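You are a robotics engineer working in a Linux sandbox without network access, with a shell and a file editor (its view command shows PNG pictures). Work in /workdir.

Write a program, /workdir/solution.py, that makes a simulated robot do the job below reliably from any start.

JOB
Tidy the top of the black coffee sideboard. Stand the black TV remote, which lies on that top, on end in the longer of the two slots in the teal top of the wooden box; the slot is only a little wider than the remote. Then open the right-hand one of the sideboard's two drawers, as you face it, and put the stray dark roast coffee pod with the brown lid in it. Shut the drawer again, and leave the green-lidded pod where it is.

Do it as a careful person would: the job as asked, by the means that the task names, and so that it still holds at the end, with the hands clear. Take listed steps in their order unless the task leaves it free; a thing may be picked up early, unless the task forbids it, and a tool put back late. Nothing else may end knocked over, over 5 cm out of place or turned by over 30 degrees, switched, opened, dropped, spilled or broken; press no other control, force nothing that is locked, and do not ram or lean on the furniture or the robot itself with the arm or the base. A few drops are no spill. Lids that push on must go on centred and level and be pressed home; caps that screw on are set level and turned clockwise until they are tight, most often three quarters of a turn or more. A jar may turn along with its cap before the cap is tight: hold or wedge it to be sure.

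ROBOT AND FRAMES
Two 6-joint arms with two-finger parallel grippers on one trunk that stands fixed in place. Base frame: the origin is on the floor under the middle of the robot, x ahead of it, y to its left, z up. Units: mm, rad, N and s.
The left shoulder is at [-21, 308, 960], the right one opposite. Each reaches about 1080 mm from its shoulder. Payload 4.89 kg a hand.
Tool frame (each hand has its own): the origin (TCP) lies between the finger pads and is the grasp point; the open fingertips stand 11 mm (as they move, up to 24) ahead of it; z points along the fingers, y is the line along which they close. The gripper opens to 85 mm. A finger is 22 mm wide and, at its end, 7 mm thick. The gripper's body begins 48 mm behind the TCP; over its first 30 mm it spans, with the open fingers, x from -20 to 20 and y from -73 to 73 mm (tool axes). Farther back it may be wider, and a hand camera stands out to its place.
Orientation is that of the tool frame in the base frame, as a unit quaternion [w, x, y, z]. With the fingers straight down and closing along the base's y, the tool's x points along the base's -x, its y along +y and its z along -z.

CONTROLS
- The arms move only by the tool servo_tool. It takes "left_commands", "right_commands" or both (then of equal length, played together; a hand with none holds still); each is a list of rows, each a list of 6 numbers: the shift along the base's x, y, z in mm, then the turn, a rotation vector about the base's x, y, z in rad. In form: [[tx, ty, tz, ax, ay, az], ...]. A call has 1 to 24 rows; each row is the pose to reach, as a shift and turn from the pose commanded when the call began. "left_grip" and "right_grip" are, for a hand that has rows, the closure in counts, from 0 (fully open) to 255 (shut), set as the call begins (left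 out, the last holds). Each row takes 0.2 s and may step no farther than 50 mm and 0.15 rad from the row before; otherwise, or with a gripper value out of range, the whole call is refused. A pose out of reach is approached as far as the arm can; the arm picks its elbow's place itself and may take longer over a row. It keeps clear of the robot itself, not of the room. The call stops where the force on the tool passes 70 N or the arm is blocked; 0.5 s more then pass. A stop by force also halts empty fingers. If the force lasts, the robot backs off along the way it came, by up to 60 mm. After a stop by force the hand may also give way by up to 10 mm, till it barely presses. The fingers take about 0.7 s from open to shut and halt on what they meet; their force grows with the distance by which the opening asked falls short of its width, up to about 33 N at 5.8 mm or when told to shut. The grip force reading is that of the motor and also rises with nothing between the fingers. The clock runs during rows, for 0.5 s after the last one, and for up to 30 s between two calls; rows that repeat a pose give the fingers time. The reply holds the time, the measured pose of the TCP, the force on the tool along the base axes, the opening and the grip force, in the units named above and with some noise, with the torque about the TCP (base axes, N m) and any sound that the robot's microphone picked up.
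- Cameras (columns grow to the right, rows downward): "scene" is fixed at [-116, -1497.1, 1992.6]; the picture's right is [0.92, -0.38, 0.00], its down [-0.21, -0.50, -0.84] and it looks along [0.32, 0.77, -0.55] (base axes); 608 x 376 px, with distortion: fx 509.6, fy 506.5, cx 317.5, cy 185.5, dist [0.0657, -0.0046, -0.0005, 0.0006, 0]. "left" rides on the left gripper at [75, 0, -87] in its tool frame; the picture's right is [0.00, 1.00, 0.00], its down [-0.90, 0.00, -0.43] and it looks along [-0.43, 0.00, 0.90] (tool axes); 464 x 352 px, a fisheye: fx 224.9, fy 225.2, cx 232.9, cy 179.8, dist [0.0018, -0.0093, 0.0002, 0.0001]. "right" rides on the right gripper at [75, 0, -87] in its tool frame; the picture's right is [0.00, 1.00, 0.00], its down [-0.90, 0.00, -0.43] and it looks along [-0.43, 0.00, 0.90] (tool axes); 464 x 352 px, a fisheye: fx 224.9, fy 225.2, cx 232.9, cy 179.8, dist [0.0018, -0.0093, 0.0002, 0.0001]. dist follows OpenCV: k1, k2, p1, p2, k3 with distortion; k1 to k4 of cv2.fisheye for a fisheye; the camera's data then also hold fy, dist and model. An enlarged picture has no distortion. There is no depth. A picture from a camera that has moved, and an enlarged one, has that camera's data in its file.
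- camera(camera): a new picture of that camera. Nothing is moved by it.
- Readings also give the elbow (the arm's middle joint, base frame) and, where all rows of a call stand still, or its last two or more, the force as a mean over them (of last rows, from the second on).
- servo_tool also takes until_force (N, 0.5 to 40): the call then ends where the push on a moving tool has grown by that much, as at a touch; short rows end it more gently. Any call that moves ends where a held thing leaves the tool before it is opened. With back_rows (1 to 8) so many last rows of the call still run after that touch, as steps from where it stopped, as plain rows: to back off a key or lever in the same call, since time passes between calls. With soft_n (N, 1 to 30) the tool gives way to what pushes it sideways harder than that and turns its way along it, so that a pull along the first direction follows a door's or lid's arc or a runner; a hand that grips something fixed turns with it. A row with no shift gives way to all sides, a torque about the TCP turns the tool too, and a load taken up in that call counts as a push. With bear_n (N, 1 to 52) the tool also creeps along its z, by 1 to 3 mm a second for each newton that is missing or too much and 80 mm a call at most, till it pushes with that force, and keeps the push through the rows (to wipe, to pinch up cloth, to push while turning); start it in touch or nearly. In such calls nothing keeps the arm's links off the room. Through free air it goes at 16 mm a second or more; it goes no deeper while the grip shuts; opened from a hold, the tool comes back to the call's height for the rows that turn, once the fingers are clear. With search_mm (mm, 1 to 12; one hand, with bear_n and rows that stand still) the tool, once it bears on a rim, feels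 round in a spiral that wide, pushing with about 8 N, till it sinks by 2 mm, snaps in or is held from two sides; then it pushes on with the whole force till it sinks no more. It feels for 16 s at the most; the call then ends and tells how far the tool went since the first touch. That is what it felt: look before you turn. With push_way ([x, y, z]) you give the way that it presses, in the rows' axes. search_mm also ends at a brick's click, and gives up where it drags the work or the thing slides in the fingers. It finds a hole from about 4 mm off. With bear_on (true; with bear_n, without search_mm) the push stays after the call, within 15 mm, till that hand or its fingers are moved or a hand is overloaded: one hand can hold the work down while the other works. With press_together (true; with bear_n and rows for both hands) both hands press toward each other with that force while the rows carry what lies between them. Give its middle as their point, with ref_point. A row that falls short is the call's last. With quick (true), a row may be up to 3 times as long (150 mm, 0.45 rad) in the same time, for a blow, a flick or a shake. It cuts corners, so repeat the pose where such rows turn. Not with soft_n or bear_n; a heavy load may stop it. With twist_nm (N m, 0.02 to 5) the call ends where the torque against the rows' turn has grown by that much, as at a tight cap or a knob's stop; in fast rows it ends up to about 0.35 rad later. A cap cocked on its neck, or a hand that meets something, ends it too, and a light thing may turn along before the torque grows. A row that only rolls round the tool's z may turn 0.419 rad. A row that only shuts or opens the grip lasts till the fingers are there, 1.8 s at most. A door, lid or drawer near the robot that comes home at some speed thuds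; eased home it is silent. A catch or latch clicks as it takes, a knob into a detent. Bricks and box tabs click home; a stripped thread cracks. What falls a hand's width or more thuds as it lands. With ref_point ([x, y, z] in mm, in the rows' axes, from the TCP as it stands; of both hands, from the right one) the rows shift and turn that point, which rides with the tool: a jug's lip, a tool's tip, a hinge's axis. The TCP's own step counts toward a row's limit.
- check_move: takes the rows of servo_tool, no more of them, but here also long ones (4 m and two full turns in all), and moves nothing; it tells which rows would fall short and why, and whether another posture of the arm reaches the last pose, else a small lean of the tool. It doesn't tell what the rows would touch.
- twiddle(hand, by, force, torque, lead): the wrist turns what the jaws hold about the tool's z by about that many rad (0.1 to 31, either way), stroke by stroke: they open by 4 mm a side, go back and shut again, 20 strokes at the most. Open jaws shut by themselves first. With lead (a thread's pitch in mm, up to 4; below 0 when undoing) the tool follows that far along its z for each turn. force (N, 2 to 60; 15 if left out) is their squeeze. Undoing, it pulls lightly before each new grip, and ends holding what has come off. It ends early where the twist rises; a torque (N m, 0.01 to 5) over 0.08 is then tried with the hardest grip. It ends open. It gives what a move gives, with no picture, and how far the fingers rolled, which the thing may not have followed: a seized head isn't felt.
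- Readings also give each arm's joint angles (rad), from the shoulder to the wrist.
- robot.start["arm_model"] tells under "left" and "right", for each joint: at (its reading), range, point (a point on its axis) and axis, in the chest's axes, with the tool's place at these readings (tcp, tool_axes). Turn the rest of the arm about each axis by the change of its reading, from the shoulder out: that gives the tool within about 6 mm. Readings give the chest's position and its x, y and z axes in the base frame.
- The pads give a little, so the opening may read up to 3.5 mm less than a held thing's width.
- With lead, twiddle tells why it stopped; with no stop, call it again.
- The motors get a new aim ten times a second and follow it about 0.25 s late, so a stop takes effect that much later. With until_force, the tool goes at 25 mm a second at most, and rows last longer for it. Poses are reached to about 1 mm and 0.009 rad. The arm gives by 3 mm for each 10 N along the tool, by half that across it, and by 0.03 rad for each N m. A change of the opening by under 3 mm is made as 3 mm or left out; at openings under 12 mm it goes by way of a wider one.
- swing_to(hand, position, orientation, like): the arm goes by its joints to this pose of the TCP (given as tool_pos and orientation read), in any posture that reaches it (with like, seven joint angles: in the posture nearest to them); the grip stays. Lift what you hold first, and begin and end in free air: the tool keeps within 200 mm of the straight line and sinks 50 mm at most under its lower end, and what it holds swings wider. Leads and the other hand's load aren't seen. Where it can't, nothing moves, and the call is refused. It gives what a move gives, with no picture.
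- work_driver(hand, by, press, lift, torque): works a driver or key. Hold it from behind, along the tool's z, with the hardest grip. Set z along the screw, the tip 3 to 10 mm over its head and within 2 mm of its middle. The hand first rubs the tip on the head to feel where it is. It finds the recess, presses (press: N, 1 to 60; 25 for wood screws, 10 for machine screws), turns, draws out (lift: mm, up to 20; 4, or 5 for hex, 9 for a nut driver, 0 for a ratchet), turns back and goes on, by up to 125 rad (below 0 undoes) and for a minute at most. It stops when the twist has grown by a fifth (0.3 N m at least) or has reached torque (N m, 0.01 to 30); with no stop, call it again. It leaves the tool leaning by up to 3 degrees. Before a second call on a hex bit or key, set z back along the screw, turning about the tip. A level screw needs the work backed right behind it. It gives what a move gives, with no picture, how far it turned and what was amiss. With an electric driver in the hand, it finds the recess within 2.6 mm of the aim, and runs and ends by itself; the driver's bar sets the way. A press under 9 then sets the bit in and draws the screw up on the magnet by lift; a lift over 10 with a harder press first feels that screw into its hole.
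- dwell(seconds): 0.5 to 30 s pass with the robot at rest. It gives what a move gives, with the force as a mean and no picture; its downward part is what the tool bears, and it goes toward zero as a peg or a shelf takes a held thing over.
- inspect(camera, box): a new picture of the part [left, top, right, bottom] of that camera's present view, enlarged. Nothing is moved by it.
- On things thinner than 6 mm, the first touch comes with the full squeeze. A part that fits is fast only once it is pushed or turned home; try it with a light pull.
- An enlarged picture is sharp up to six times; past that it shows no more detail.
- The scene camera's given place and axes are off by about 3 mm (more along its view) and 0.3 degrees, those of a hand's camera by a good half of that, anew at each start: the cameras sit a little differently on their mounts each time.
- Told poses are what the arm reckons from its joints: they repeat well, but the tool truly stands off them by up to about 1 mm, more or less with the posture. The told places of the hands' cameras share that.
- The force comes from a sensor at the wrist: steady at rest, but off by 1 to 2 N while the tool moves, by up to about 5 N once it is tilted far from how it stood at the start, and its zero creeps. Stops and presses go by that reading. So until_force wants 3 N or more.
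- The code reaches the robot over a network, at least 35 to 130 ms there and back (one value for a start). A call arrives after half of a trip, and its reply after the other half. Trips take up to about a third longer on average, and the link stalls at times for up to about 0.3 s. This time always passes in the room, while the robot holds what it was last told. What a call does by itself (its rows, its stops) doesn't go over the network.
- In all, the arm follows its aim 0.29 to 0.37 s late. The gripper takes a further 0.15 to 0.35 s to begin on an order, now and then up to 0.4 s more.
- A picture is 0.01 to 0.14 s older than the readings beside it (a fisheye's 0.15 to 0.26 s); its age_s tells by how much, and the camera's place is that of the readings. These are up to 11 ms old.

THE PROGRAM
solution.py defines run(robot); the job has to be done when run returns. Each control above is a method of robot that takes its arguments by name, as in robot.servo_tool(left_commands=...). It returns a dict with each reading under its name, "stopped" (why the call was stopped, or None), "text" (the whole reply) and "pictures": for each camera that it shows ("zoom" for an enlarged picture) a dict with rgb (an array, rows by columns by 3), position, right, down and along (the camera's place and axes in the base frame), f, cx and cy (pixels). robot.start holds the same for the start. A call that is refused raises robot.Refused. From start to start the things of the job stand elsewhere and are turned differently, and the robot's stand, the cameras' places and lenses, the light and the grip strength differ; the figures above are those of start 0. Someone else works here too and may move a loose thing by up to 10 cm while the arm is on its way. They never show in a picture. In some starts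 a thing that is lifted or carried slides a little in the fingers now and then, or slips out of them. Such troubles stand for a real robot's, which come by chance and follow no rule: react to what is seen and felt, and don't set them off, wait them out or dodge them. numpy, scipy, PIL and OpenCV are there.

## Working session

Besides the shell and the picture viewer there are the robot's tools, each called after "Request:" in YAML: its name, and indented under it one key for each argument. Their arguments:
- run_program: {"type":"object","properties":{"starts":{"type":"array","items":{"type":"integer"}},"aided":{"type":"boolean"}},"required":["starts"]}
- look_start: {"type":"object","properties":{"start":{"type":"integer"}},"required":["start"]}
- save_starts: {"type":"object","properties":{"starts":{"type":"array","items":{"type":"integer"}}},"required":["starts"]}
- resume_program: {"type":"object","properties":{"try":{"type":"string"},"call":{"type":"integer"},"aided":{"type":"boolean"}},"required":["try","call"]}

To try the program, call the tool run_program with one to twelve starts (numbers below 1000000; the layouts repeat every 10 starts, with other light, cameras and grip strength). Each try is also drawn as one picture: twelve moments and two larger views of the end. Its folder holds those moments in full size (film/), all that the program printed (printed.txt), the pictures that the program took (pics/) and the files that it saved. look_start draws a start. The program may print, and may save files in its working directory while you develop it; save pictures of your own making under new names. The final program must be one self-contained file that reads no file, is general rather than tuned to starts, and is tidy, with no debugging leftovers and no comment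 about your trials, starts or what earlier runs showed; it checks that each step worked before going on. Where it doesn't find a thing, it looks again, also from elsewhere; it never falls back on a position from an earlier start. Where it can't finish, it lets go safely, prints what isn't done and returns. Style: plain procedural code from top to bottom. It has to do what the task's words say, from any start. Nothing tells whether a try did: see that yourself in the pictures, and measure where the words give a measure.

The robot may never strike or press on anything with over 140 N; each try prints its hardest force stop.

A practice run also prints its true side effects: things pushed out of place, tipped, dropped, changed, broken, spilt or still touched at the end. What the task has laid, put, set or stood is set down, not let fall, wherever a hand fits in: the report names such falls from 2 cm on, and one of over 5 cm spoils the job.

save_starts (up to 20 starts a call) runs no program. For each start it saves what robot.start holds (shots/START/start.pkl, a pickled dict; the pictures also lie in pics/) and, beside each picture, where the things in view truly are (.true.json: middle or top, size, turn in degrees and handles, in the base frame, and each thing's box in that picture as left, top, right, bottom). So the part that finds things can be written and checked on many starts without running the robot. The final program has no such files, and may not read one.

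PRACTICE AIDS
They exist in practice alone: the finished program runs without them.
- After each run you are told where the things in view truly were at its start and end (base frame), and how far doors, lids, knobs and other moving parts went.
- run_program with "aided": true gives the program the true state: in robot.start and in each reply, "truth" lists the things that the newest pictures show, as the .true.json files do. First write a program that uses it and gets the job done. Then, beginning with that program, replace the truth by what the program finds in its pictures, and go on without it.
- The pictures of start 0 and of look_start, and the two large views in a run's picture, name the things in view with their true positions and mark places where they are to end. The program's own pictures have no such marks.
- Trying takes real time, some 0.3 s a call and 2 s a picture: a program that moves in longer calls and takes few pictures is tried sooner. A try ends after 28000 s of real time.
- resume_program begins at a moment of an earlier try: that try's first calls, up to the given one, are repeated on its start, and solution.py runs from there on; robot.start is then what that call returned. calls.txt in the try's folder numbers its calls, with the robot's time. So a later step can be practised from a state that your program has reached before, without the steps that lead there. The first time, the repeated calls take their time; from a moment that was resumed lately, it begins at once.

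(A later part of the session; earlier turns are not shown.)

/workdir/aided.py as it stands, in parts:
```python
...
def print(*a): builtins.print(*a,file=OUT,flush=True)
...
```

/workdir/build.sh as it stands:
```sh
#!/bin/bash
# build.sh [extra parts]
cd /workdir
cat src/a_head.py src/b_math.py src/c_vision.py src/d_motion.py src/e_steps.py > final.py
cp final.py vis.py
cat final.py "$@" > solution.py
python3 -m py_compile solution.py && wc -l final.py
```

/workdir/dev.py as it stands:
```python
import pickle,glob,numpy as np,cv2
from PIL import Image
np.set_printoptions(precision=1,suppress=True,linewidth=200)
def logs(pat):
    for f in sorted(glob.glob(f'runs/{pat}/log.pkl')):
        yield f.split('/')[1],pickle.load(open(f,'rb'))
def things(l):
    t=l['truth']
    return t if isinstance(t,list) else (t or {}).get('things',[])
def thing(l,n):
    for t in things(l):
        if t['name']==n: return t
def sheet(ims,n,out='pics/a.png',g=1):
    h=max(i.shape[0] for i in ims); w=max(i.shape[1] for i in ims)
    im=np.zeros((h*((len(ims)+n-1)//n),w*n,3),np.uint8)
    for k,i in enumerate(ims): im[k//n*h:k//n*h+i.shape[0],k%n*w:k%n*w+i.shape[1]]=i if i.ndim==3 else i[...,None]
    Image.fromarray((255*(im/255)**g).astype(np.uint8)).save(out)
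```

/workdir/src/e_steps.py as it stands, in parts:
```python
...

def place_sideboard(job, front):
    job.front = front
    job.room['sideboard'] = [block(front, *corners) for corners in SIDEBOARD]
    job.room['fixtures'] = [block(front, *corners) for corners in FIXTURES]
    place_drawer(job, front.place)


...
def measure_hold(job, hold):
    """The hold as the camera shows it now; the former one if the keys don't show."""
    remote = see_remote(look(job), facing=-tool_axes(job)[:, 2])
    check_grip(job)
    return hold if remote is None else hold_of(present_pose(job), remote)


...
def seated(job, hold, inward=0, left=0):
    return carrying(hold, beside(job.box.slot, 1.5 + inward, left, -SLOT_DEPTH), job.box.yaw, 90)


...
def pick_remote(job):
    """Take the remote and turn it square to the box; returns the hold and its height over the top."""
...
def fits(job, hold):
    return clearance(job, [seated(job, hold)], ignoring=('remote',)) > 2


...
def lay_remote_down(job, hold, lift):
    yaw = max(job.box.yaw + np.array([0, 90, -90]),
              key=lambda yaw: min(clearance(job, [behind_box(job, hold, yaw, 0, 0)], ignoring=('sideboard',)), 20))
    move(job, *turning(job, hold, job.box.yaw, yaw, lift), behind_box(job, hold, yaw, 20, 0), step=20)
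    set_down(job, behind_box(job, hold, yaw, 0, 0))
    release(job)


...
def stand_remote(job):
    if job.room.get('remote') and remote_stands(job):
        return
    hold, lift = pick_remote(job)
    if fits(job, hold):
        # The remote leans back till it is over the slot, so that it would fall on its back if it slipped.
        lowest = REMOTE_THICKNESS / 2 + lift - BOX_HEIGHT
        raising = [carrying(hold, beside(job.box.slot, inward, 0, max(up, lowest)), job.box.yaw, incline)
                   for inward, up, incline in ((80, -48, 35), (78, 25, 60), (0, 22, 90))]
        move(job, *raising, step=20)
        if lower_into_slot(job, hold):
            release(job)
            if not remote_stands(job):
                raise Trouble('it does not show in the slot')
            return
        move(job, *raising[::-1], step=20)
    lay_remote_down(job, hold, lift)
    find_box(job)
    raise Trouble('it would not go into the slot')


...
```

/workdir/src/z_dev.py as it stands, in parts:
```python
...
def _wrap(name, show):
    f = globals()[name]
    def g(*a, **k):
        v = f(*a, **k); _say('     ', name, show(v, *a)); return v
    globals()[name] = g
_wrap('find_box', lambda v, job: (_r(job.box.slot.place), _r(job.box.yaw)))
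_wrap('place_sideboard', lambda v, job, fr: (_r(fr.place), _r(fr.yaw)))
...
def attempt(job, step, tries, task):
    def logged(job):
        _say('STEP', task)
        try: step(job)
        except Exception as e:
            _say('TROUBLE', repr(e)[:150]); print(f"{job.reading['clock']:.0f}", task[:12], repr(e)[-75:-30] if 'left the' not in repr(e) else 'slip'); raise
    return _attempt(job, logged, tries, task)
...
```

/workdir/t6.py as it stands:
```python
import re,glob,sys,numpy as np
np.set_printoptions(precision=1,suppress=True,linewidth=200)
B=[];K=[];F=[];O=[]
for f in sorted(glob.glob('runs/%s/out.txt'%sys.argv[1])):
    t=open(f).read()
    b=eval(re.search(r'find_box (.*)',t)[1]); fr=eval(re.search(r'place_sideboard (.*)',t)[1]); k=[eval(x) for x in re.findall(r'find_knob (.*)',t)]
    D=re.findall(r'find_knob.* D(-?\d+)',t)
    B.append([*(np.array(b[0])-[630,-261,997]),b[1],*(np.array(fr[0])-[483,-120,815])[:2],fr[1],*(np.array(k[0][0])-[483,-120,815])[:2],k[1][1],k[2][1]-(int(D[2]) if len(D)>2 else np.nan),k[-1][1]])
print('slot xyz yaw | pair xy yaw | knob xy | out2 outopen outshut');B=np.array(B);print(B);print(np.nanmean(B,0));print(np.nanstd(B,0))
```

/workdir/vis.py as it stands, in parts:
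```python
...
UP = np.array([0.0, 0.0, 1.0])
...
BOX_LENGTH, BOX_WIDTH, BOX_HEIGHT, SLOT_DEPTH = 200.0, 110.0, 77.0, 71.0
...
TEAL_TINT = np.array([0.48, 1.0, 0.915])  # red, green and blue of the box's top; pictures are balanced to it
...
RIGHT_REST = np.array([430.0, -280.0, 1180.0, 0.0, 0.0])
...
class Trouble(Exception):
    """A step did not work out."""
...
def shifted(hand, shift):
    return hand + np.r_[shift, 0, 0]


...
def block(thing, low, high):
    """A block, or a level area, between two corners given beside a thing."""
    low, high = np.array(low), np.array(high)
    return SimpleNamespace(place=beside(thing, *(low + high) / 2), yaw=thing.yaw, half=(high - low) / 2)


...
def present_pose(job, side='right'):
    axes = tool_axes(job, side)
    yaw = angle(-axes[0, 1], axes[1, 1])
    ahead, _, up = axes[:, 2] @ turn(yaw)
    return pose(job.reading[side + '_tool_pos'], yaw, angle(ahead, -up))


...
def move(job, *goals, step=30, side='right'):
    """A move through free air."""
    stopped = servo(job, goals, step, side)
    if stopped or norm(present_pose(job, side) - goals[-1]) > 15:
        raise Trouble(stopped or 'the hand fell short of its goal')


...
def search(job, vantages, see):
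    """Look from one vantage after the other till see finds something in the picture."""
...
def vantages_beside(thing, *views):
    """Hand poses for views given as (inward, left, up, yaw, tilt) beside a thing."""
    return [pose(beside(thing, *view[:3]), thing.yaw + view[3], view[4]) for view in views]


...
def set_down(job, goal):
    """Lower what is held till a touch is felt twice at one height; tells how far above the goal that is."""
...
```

```bash
cd /workdir && grep RESULT runs/011*/out.txt | cut -c6-400; ./build.sh src/z_dev.py
```

```text
011_start0/out.txt:RESULT (35, 2.5) ['there is no room for', [[120.1, 15.9], ([-0.1, 1.0], -0.3)], [[119.9, 17.0], ([0.0, 0.6], 0.0)], [[119.7, 14.5], 'SLIP']]
011_start0/out.txt:RESULT (0, 2.5) [[[85.8, 15.0], ([5.5, -13.0], 4.5)], [[92.8, -1.6], ([-1.6, 3.8], -1.1)], [[91.8, -1.0], ([1.4, 1.8], -0.1)], [[91.3, 0.6], 'SLIP']]
011_start0/out.txt:RESULT (35, 0.3) [[[120.5, 15.2], 'SLIP'], [[119.7, 14.0], ([0.1, -0.1], 0.1)], [[120.8, 13.6], 'SLIP'], [[120.1, 12.2], ([-0.1, 9.9], -4.4)]]
011_start13/out.txt:RESULT (35, 2.5) [[[119.9, 17.1], ([0.7, -0.7], 0.4)], [[119.3, 15.5], ([0.2, -0.1], 0.0)], [[120.4, 16.4], 'SLIP'], [[120.2, 16.4], 'SLIP']]
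011_start13/out.txt:RESULT (0, 2.5) [[[91.7, -0.2], ([-5.2, 19.5], -5.6)], [[90.9, 2.4], 'SLIP'], [[90.7, 2.3], 'SLIP'], [[91.8, 1.7], ([-1.4, 7.7], 3.6)]]
011_start13/out.txt:RESULT (35, 0.3) [[[120.4, 16.2], ([-0.2, 0.3], -0.1)], [[120.5, 16.1], ([0.3, 6.1], -2.6)], [[120.0, 16.3], 'SLIP'], [[119.9, 15.8], 'SLIP']]
011_start5/out.txt:RESULT (35, 2.5) [[[120.1, 17.3], ([0.3, 10.0], -4.1)], [[120.7, 16.4], ([-0.7, 0.4], 0.0)], [[121.0, 16.6], 'SLIP'], [[120.3, 18.1], 'SLIP']]
011_start5/out.txt:RESULT (0, 2.5) [[[84.9, 16.5], ([0.0, 0.5], -0.0)], [[85.2, 16.1], ([-0.1, 0.4], -0.2)], [[85.5, 17.3], ([-0.1, 0.3], -0.1)], [[85.5, 17.4], 'SLIP']]
011_start5/out.txt:RESULT (35, 0.3) [[[121.0, 16.4], 'SLIP'], [[120.2, 16.1], ([0.2, 9.7], -4.1)], [[120.2, 16.6], ([-0.1, -0.0], -0.0)], [[120.7, 16.4], 'SLIP']]
902 final.py
```

```bash
cd /workdir && grep -A34 "test drop" runs/010_start3/out.txt | head -38 | sed -e 's/ P\[.*//' -e 's/stopped in//' | cut -c1-170; echo; grep -A5 -m1 "test drop" runs/010_start4/out.txt | sed -e 's/ P\[.*//' | cut -c1-170; for s in 1 2; do grep -A3 -m1 "test drop" runs/010_start$s/out.txt | sed -e 's/ P\[.*//' | cut -c1-170|sed -n '1p;4p'; done; python3 - <<'E'
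from dev import *
L=dict(logs('010_start3'))['010_start3']
M=dict(logs('010_start4'))['010_start4']
def first(L,f): return [k for k,l in enumerate(L) if thing(l,'tv remote') and f(thing(l,'tv remote'))]
i=first(L,lambda t:t['centre'][2]>955 and 'x' and t['tilt']>15); j=first(M,lambda t:t['centre'][2]>990)
print(i[:8],j[:8],len(L))
sheet([L[i[1]]['pic']['rgb'],L[-22]['pic']['rgb'],M[j[0]]['pic']['rgb'],M[j[2]]['pic']['rgb']],2,g=0.7)
E
```

```text
TROUBLE Trouble('test drop at [ 684. -262. 1135.   -0.   75.]')
      grip (70.0, 70.4, 0.0)
STEP stand the remote in the slot
81 look15 remote_stands<g<stand_remote [566, -262, 1186, 0, 0] R[773, -333, 932]/63/180
      remote_stands False
84 look16 search<find_remote<pick_remote [781, -263, 1131, 0, 0] R[773, -333, 932]/63/180
88 look17 search<find_remote<pick_remote [781, -263, 1166, -90, 0] R[773, -333, 932]/63/180
96 look18 search<find_remote<pick_remote [781, -283, 1167, 90, 0] R[773, -333, 932]/63/180
100 look19 search<find_remote<pick_remote [711, -214, 1196, 0, 0] R[773, -333, 932]/63/180
103 look20 search<find_remote<pick_remote [670, -292, 1196, 0, 0] R[773, -333, 932]/63/180
106 look21 search<find_remote<pick_remote [511, -262, 1196, 0, 0] R[773, -333, 932]/63/180
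109 look22 search<find_remote<pick_remote [781, -263, 1131, -1, 0] R[773, -333, 932]/63/180
      grip (70.0, 70.4, 0.0)
114 look23 hover_over<g<pick_remote [803, -349, 1035, -28, 0] R[773, -333, 932]/63/180
118 look24 hover_over<g<pick_remote [804, -349, 975, -28, 0] R[773, -333, 932]/63/180
      hover_over ([772.6, -332.7, 929.6], [803.7, -348.9, 944.8, -27.5, 0.0], 'clear', 39.3)
122   servo close_on {'until_force': 8} off [0.8, -0.2, -0.2, -0.0, -0.1] F [-0.3, 0.4, 0.9] w 70.4  []
      grip (30, 45.9, 23.2)
124 look25 measure_hold<g<pick_remote [805, -349, 945, -28, 0] R[773, -332, 932]/63/180
      measure_hold ([120.0, -0.0, 15.2], 0.0, 'SAME')
128 look26 measure_hold<g<pick_remote [827, -264, 963, 0, 0] R[792, -263, 950]/90/179
      measure_hold ([120.0, -0.0, 15.2], 0.0, 'SAME')
134 look27 measure_hold<g<lower_into_slot [616, -262, 1138, 0, 90] R[629, -262, 1103]/91/90
      measure_hold ([120.0, -0.0, 15.2], 0.0, 'SAME')
139   servo set_down {'until_force': 6} off [-0.5, 0.1, 8.1, 0.2, 0.0] F [0.0, 2.7, 8.5] w 45.9  row 14 (right hand): the forc []
140   servo set_down {'until_force': 4} off [-0.0, 0.1, 37.2, 0.2, 0.0] F [0.2, 2.4, 8.4] w 45.9  row 3 (right hand): the force []
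141   servo set_down {'until_force': 4} off [-0.4, 0.1, 37.2, 0.2, 0.0] F [0.5, 2.4, 9.0] w 45.9  row 4 (right hand): the force []
      set_down 22.2
144 look28 measure_hold<g<lower_into_slot [618, -262, 1138, 0, 90] R[633, -263, 1058]/90/90
      measure_hold ([120.0, -0.0, 15.2], 0.0, 'SAME')
148   servo set_down {'until_force': 6} off [-0.8, -0.1, 32.5, -0.4, 0.0] F [-0.2, 2.7, 8.8] w 45.9  row 10 (right hand): the forc []
150   servo set_down {'until_force': 4} off [-1.1, -0.2, 61.4, -0.2, 0.1] F [-0.3, 2.7, 8.9] w 45.9  row 4 (right hand): the force []
151   servo set_down {'until_force': 4} off [-1.2, -0.3, 61.4, -0.3, 0.2] F [0.1, 2.3, 8.5] w 45.9  row 4 (right hand): the force []
      set_down 46.4
153 look29 measure_hold<g<lower_into_slot [618, -262, 1138, 0, 90] R[631, -262, 1058]/90/91
--
TROUBLE Trouble('test drop at [ 481. -200.  984.    0.  -10.]')
      grip (70.0, 70.0, 0.0)

TROUBLE Trouble('test drop at [ 647. -262. 1139.    0.   83.]')
      grip (70.0, 69.9, 0.1)
81   servo move {} off [0.9, -0.3, -0.8, 0.0, 0.0] F [-0.7, -0.1, -1.0] w 69.9  ['heard: click']
STEP stand the remote in the slot
86 look15 remote_stands<g<stand_remote [563, -262, 1188, 0, 0] R[621, -264, 1000]/-91/127
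      remote_stands False
TROUBLE Trouble('test drop at [ 736. -264. 1135.    0.   64.]')
53 look10 remote_stands<g<stand_remote [564, -264, 1188, 0, 0] R[833, -269, 928]/-89/0
TROUBLE Trouble('test drop at [ 721. -263. 1141.    0.   68.]')
63 look10 remote_stands<g<stand_remote [565, -263, 1189, 0, 0] R[829, -199, 928]/-67/0
[27, 28, 29, 30, 31, 32, 33, 34] [15, 16, 17, 18, 19, 20, 21, 22] 166
```

View /workdir/pics/a.png

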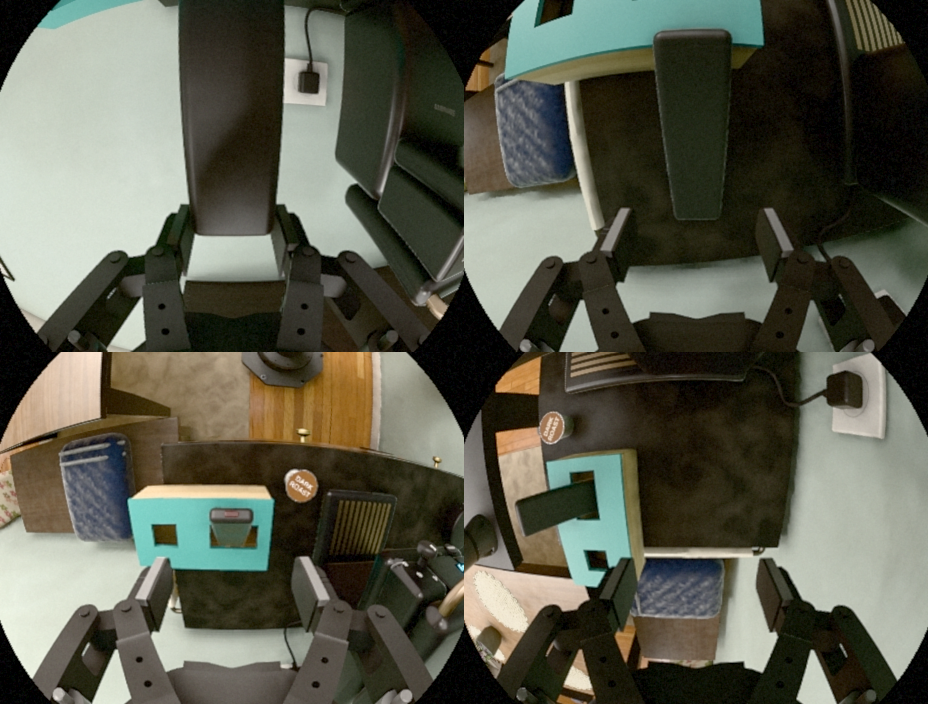

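```bash
cd /workdir && python3 - <<'E'
from dev import *
from vis import *
import re
for n,L in logs('0[01][0789]*'):
    out=[]
    for l in L:
        if not l['tag'].startswith('measure_hold'): continue
        r=thing(l,'tv remote'); rd=l['reading']
        if not r: out.append('?'); continue
        w,x,y,z=rd['right_orientation']; A=Rotation.from_quat([x,y,z,w]).as_matrix()
        c=(np.array(r['centre'])-rd['right_tool_pos'])@A
        out.append(('^' if 'lower_into' in l['tag'] else '')+'%.0f,%.0f'%(c[0],c[2])+('/%d'%r['tilt'] if 'lower_into' in l['tag'] else ''))
    t=open(f'runs/{n}/out.txt').read()
    end=[thing(l,'tv remote') for l in L if thing(l,'tv remote')][-1]
    print(n,' '.join(out[-6:]),'| touch',re.findall(r'   set_down (\S+)',t)[:1],'end tilt',end['tilt'])
E
```

```text
007_start0 35,14 36,15 36,15 36,14 36,15 ^35,15/90 | touch ['-0.1'] end tilt 90
007_start8 34,14 35,14 ^38,15/91 | touch ['0.4'] end tilt 90
007_start9 35,14 35,14 36,14 37,14 36,15 ^36,15/90 | touch ['-1.4'] end tilt 90
008_start0 41,15 41,15 36,14 35,15 ^37,17/92 | touch ['-1.4'] end tilt 90
008_start1 35,17 35,17 ^36,17/90 | touch ['-1.7'] end tilt 90
008_start2 35,25 35,26 ^35,25/90 | touch ['-2.8'] end tilt 90
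008_start3 38,14 38,14 ^37,15/90 | touch ['1.5'] end tilt 90
008_start4 34,15 35,16 ^35,15/90 | touch ['-1.3'] end tilt 90
008_start5 38,13 38,14 ^38,13/90 | touch ['5.2'] end tilt 90
008_start6 36,18 35,19 ^35,19/90 | touch ['-1.8'] end tilt 90
008_start7 35,16 34,15 ^34,16/90 | touch ['-1.6'] end tilt 90
009_start10 34,16 33,17 ^33,16/89 | touch ['-2.3'] end tilt 90
009_start11 36,15 35,15 ^36,16/90 | touch ['0.4'] end tilt 90
009_start12 36,22 37,22 | touch ['0.3'] end tilt 180
009_start13 36,13 35,13 36,13 36,13 ^36,14/89 | touch ['5.2'] end tilt 90
009_start14 36,15 36,15 ^36,14/89 | touch ['4.4'] end tilt 90
009_start15 34,15 34,16 ^34,15/90 | touch ['-0.1'] end tilt 90
009_start16 35,18 34,19 ^34,19/89 | touch ['-6.0'] end tilt 90
009_start17 38,14 38,15 38,14 39,14 ^43,14/90 | touch ['6.8'] end tilt 90
010_start0 36,15 36,15 36,15 36,15 36,15 ^36,16/89 | touch ['2.9'] end tilt 90
010_start1 35,17 35,17 41,13 41,13 ^41,12/90 | touch ['0.7'] end tilt 90
010_start2 41,17 41,17 35,16 35,16 ^35,16/90 | touch ['-0.0'] end tilt 90
010_start3 ^35,13/90 ^80,15/90 ^80,14/91 ^79,15/90 ^80,15/90 ^80,14/91 | touch ['22.2'] end tilt 151
010_start4 39,16 34,15 35,16 | touch [] end tilt 127
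010_start5 38,12 38,13 39,14 37,13 38,14 ^37,13/89 | touch ['8.0'] end tilt 90
```

```bash
cd /workdir && python3 - <<'E'
from dev import *
import collections
for n,L in logs('0[01][05-9]*'):
    seen={}; msg=[]
    grasped=set()
    for i,l in enumerate(L):
        tag=l.get('tag','')
        if 'measure' in tag: grasped.add('tv remote')
        for t in things(l):
            if 'centre' not in t or t['centre'][2]<900 or 'button' in t['name'] or 'cord' in t['name'] or t['name'] in grasped: continue
            c=np.array(t['centre'])
            if t['name'] in seen and np.linalg.norm(c-seen[t['name']])>4: msg.append((i,tag[:18],t['name'][:10],(c-seen[t['name']]).tolist()))
            seen[t['name']]=c
    if msg: print(n,msg[:4])
print('done')
E
grep -A8 "test drop at \[ 5" runs/010_start[02]/out.txt | sed 's/R\[[^ ]* [^ ]* [^ ]* //' | cut -c14-170 | grep -E "look|drop|pod"
```

```text
005_start2 [(9, 'held1', 'tv remote', [0.0, 0.0, 110.0]), (10, 'held2', 'tv remote', [-146.0, -53.0, 0.0]), (11, 'held3', 'tv remote', [-45.0, -6.0, 47.0]), (12, 'held4', 'tv remote', [-28.0, -1.0, 15.0])]
006_start0 [(9, 'held1', 'tv remote', [-1.0, -1.0, 110.0]), (10, 'held2', 'tv remote', [-155.0, 65.0, -3.0]), (11, 'held3', 'tv remote', [-42.0, -7.0, 49.0]), (12, 'held4', 'tv remote', [-30.0, 1.0, 17.0])]
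006_start1 [(9, 'held1', 'tv remote', [0.0, 0.0, 108.0]), (10, 'held2', 'tv remote', [-115.0, 61.0, 2.0]), (11, 'held3', 'tv remote', [-45.0, -7.0, 46.0]), (12, 'held4', 'tv remote', [-31.0, 0.0, 16.0])]
006_start12 [(9, 'held1', 'tv remote', [0.0, 0.0, 109.0]), (10, 'held2', 'tv remote', [-145.0, -53.0, 0.0]), (11, 'held3', 'tv remote', [-45.0, -6.0, 49.0]), (12, 'held4', 'tv remote', [-27.0, 0.0, 15.0])]
006_start3 [(9, 'held1', 'tv remote', [-1.0, 0.0, 109.0]), (10, 'held2', 'tv remote', [-124.0, 62.0, -1.0]), (11, 'held3', 'tv remote', [-44.0, -6.0, 49.0]), (12, 'held4', 'tv remote', [-31.0, 0.0, 18.0])]
006_start4 [(9, 'held1', 'tv remote', [0.0, 0.0, 109.0]), (10, 'held2', 'tv remote', [-99.0, -24.0, 0.0]), (11, 'held3', 'tv remote', [-45.0, -6.0, 49.0]), (12, 'held4', 'tv remote', [-30.0, 0.0, 8.0])]
006_start5 [(9, 'held1', 'tv remote', [-1.0, 1.0, 110.0]), (10, 'held2', 'tv remote', [-93.0, -25.0, -2.0]), (11, 'held3', 'tv remote', [-44.0, -6.0, 49.0]), (12, 'held4', 'tv remote', [-30.0, 0.0, 11.0])]
006_start6 [(9, 'held1', 'tv remote', [-1.0, -1.0, 109.0]), (10, 'held2', 'tv remote', [-117.0, -11.0, 1.0]), (11, 'held3', 'tv remote', [-45.0, -7.0, 47.0]), (12, 'held4', 'tv remote', [-31.0, 1.0, 16.0])]
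006_start7 [(9, 'held1', 'tv remote', [0.0, 0.0, 110.0]), (10, 'held2', 'tv remote', [-103.0, 48.0, 0.0]), (11, 'held3', 'tv remote', [-45.0, -6.0, 49.0]), (12, 'held4', 'tv remote', [-31.0, 0.0, 14.0])]
006_start8 [(23, 'podheld1', 'dark roast', [-1.0, 0.0, 34.0]), (24, 'podheld2', 'dark roast', [-219.0, 30.0, -68.0])]
006_start9 [(9, 'held1', 'tv remote', [0.0, 0.0, 109.0]), (10, 'held2', 'tv remote', [-119.0, -17.0, -1.0]), (11, 'held3', 'tv remote', [-44.0, -5.0, 49.0]), (12, 'held4', 'tv remote', [-30.0, 0.0, 16.0])]
010_start0 [(53, 'search<pod_in_draw', 'dark roast', [-18.0, 3.0, 0.0])]
010_start2 [(26, 'search<pod_in_draw', 'dark roast', [-8.0, 14.0, 0.0])]
010_start3 [(33, 'search<find_box<g', 'shape sort', [25.0, 2.0, 0.0])]
done
t0/out.txt:TROUBLE Trouble('test drop at [ 516. -158.  985.   10.   10.]')
t0/out.txt-STEP put the pod in the drawer
t0/out.txt-297 look53 search<pod_in_drawer<g [421, -121, 1006, -1, 0] P[516, -156, 941]/-83/0 D202
t0/out.txt-300 look54 search<pod_in_drawer<g [419, -211, 1025, 0, 0] P[516, -156, 941]/-83/0 D202
t0/out.txt-303 look55 search<pod_in_drawer<g [422, -41, 1025, 0, 0] P[516, -156, 941]/-83/0 D202
t0/out.txt-      pod_in_drawer False
t0/out.txt-305 look56 search<stow_pod<logged [421, -122, 1006, -1, 0] P[516, -156, 941]/-83/0 D202
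t0/out.txt-308 look57 search<find_pod<g [511, -191, 1125, -1, 0] P[516, -156, 941]/-83/0 D202
t2/out.txt:TROUBLE Trouble('test drop at [ 531. -163.  987.  100.   10.]')
t2/out.txt-STEP put the pod in the drawer
t2/out.txt-180 look26 search<pod_in_drawer<g [423, -122, 1007, 1, 0] P[539, -148, 941]/158/0 D199
t2/out.txt-183 look27 search<pod_in_drawer<g [423, -211, 1026, 1, 0] P[539, -148, 941]/158/0 D199
t2/out.txt-186 look28 search<pod_in_drawer<g [422, -42, 1027, 1, 0] P[539, -148, 941]/158/0 D199
t2/out.txt-      pod_in_drawer False
t2/out.txt-189 look29 search<stow_pod<logged [423, -122, 1006, 1, 0] P[539, -148, 941]/158/0 D199
t2/out.txt-192 look30 search<find_pod<g [512, -190, 1127, 1, 0] P[539, -148, 941]/158/0 D199
```

```bash
cd /workdir && grep -n "grip" aided.py | head -20; sed -n '/^def lower_into_slot/,/^def lay_remote_down/p' src/e_steps.py
```

```text
48:def grip(job, width):
50:    job.reading = job.robot.servo_tool(right_commands=[[0.0] * 6], right_grip=counts)
122:        grip(job, 70)
131:    print('grip', grip(job, 0), job.reading['right_finger_force'], job.reading['right_force'])
144:        print('LOST'); move(job, V(700, -260, 1150), 0, 0); grip(job, 85); move(job, V(780, -260, 1100)); T = shot(job, 'lost'); show(job, T, 'tv remote', 'lost'); shot(job, 'losts', 'scene')
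149:        grip(job, 70)
153:    grip(job, 55)
159:    print('knob', grip(job, 0), job.reading['right_finger_force'])
162:    grip(job, 55); open_hold = tool_pose(job)[0]
164:    move(job, V(430, -120, 1030), 0, 0); grip(job, 85); shot(job, 'drawer')
184:        grip(job, 68)
190:    print('pod grip', grip(job, 42), job.reading['right_finger_force'], job.reading['right_force'])
199:    grip(job, 60)
201:    move(job, V(340, -120, 990), 0, 35); grip(job, 55)
204:    print('knob', grip(job, 0))
207:    grip(job, 55)
def lower_into_slot(job, hold):
    """From above the slot, feel the remote down to its floor; tells whether it got there."""
    above = (SLOT_DEPTH + 22) * UP
    for offset in ((0, 0), (0, 0), (6, 0), (-6, 0), (0, 8), (0, -8)):
        hold = measure_hold(job, hold)
        if not fits(job, hold):
            break
        seat = seated(job, hold, *offset)
        move(job, shifted(seat, above))
        if set_down(job, seat) < 12:
            return True
        move(job, shifted(seat, above), step=10)
    return False


def lay_remote_down(job, hold, lift):
```

```bash
cd /workdir && for s in 0 1 3 4 5; do grep -h -m1 "^grip" runs/006_start$s/printed.txt runs/006_start$s/out.txt 2>/dev/null; done
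python3 - <<'E'
def sub(f,a,b):
    t=open(f).read(); assert t.count(a)==1,(f,a,t.count(a)); open(f,'w').write(t.replace(a,b))
sub('src/e_steps.py','''    """From above the slot, feel the remote down to its floor; tells whether it got there."""
    above = (SLOT_DEPTH + 22) * UP
    for offset in ((0, 0), (0, 0), (6, 0), (-6, 0), (0, 8), (0, -8)):
        hold = measure_hold(job, hold)
        if not fits(job, hold):
            break
        seat = seated(job, hold, *offset)
        move(job, shifted(seat, above))
        if set_down(job, seat) < 12:
            return True
        move(job, shifted(seat, above), step=10)
    return False
''','''    """From above the slot, feel the remote down to its floor; tells whether it got there.

    Any touch well below the teal is the floor: it comes early if the remote has slid down in the fingers.
    """
    for offset in ((0, 0), (0, 0), (6, 0), (-6, 0), (0, 8), (0, -8)):
        hold = measure_hold(job, hold)
        if not fits(job, hold):
            break
        seat = seated(job, hold, *offset)
        move(job, np.r_[seat[:2], present_pose(job)[2], seat[3:]])
        if set_down(job, seat) < SLOT_DEPTH - 15:
            return True
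        move(job, shifted(seat, max(present_pose(job)[2] - seat[2] + 25, SLOT_DEPTH + 25) * UP), step=10)
    return False
''')
sub('src/e_steps.py',"((80, -48, 35), (78, 25, 60), (0, 22, 90))","((80, -48, 35), (80, 35, 62), (0, 32, 90))")
E
grep -n "find_box" src/e_steps.py
```

```text
grip 46.0 32.6 [-0.4, 0.4, -0.5]
grip 46.1 31.9 [-0.1, 0.2, 0.5]
grip 45.9 22.6 [-0.5, -0.1, 1.2]
grip 46.0 43.0 [0.4, 0.0, 1.1]
grip 46.1 29.4 [0.1, 0.4, 0.3]
3:def find_box(job):
31:    find_box(job)
186:    find_box(job)
```

```bash
cd /workdir && python3 - <<'E'
def sub(f,a,b):
    t=open(f).read(); assert t.count(a)==1,(f,a,t.count(a)); open(f,'w').write(t.replace(a,b))
t=open('src/e_steps.py').read()
a=t.index('def find_box'); b=t.index('def place_sideboard')
t=t[:a]+'''def measure_box(job, box):
    """Look at the box from above the place where it was last seen, and note where it stands."""
    vantages = vantages_beside(box, (70, 0, 140, 0, 0), (40, -20, 180, 0, 0), (0, 0, 200, 0, 0))
    job.box = search(job, vantages, see_box) or box
    job.room['box'] = [block(job.box, (-BOX_WIDTH / 2, -BOX_LENGTH / 2, -BOX_HEIGHT), (BOX_WIDTH / 2, BOX_LENGTH / 2, 0))]


def find_box(job):
    box = search(job, [shifted(RIGHT_REST, shift) for shift in ((0, 0, 0), (40, -120, 0), (-30, 120, 0))], see_box)
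    if box is None:
        raise Trouble('the box is not to be seen')
    measure_box(job, box)
    job.top = job.box.place[2] - BOX_HEIGHT
    job.gains = job.gains * TEAL_TINT * job.box.colour[1] / job.box.colour


'''+t[b:]
t=t.replace("""    lay_remote_down(job, hold, lift)
    find_box(job)
""","""    lay_remote_down(job, hold, lift)
""").replace("""        return
    hold, lift = pick_remote(job)
""","""        return
    measure_box(job, job.box)
    hold, lift = pick_remote(job)
""")
open('src/e_steps.py','w').write(t)
sub('src/z_dev.py',"_wrap('find_box', lambda v, job: (","_wrap('measure_box', lambda v, job, b: (")
sub('src/z_dev.py',"""print(f"{job.reading['clock']:.0f}", task[:12], repr(e)[-75:-30] if 'left the' not in repr(e) else 'slip'); raise""","""print(f"{job.reading['clock']:.0f}", task[:9], str(e)[:45] if 'left the' not in repr(e) else 'slip'); raise""")
E
sed -i 's/find_box (/measure_box (/' t6.py; ./build.sh src/z_dev.py
```

```text
908 final.py
```

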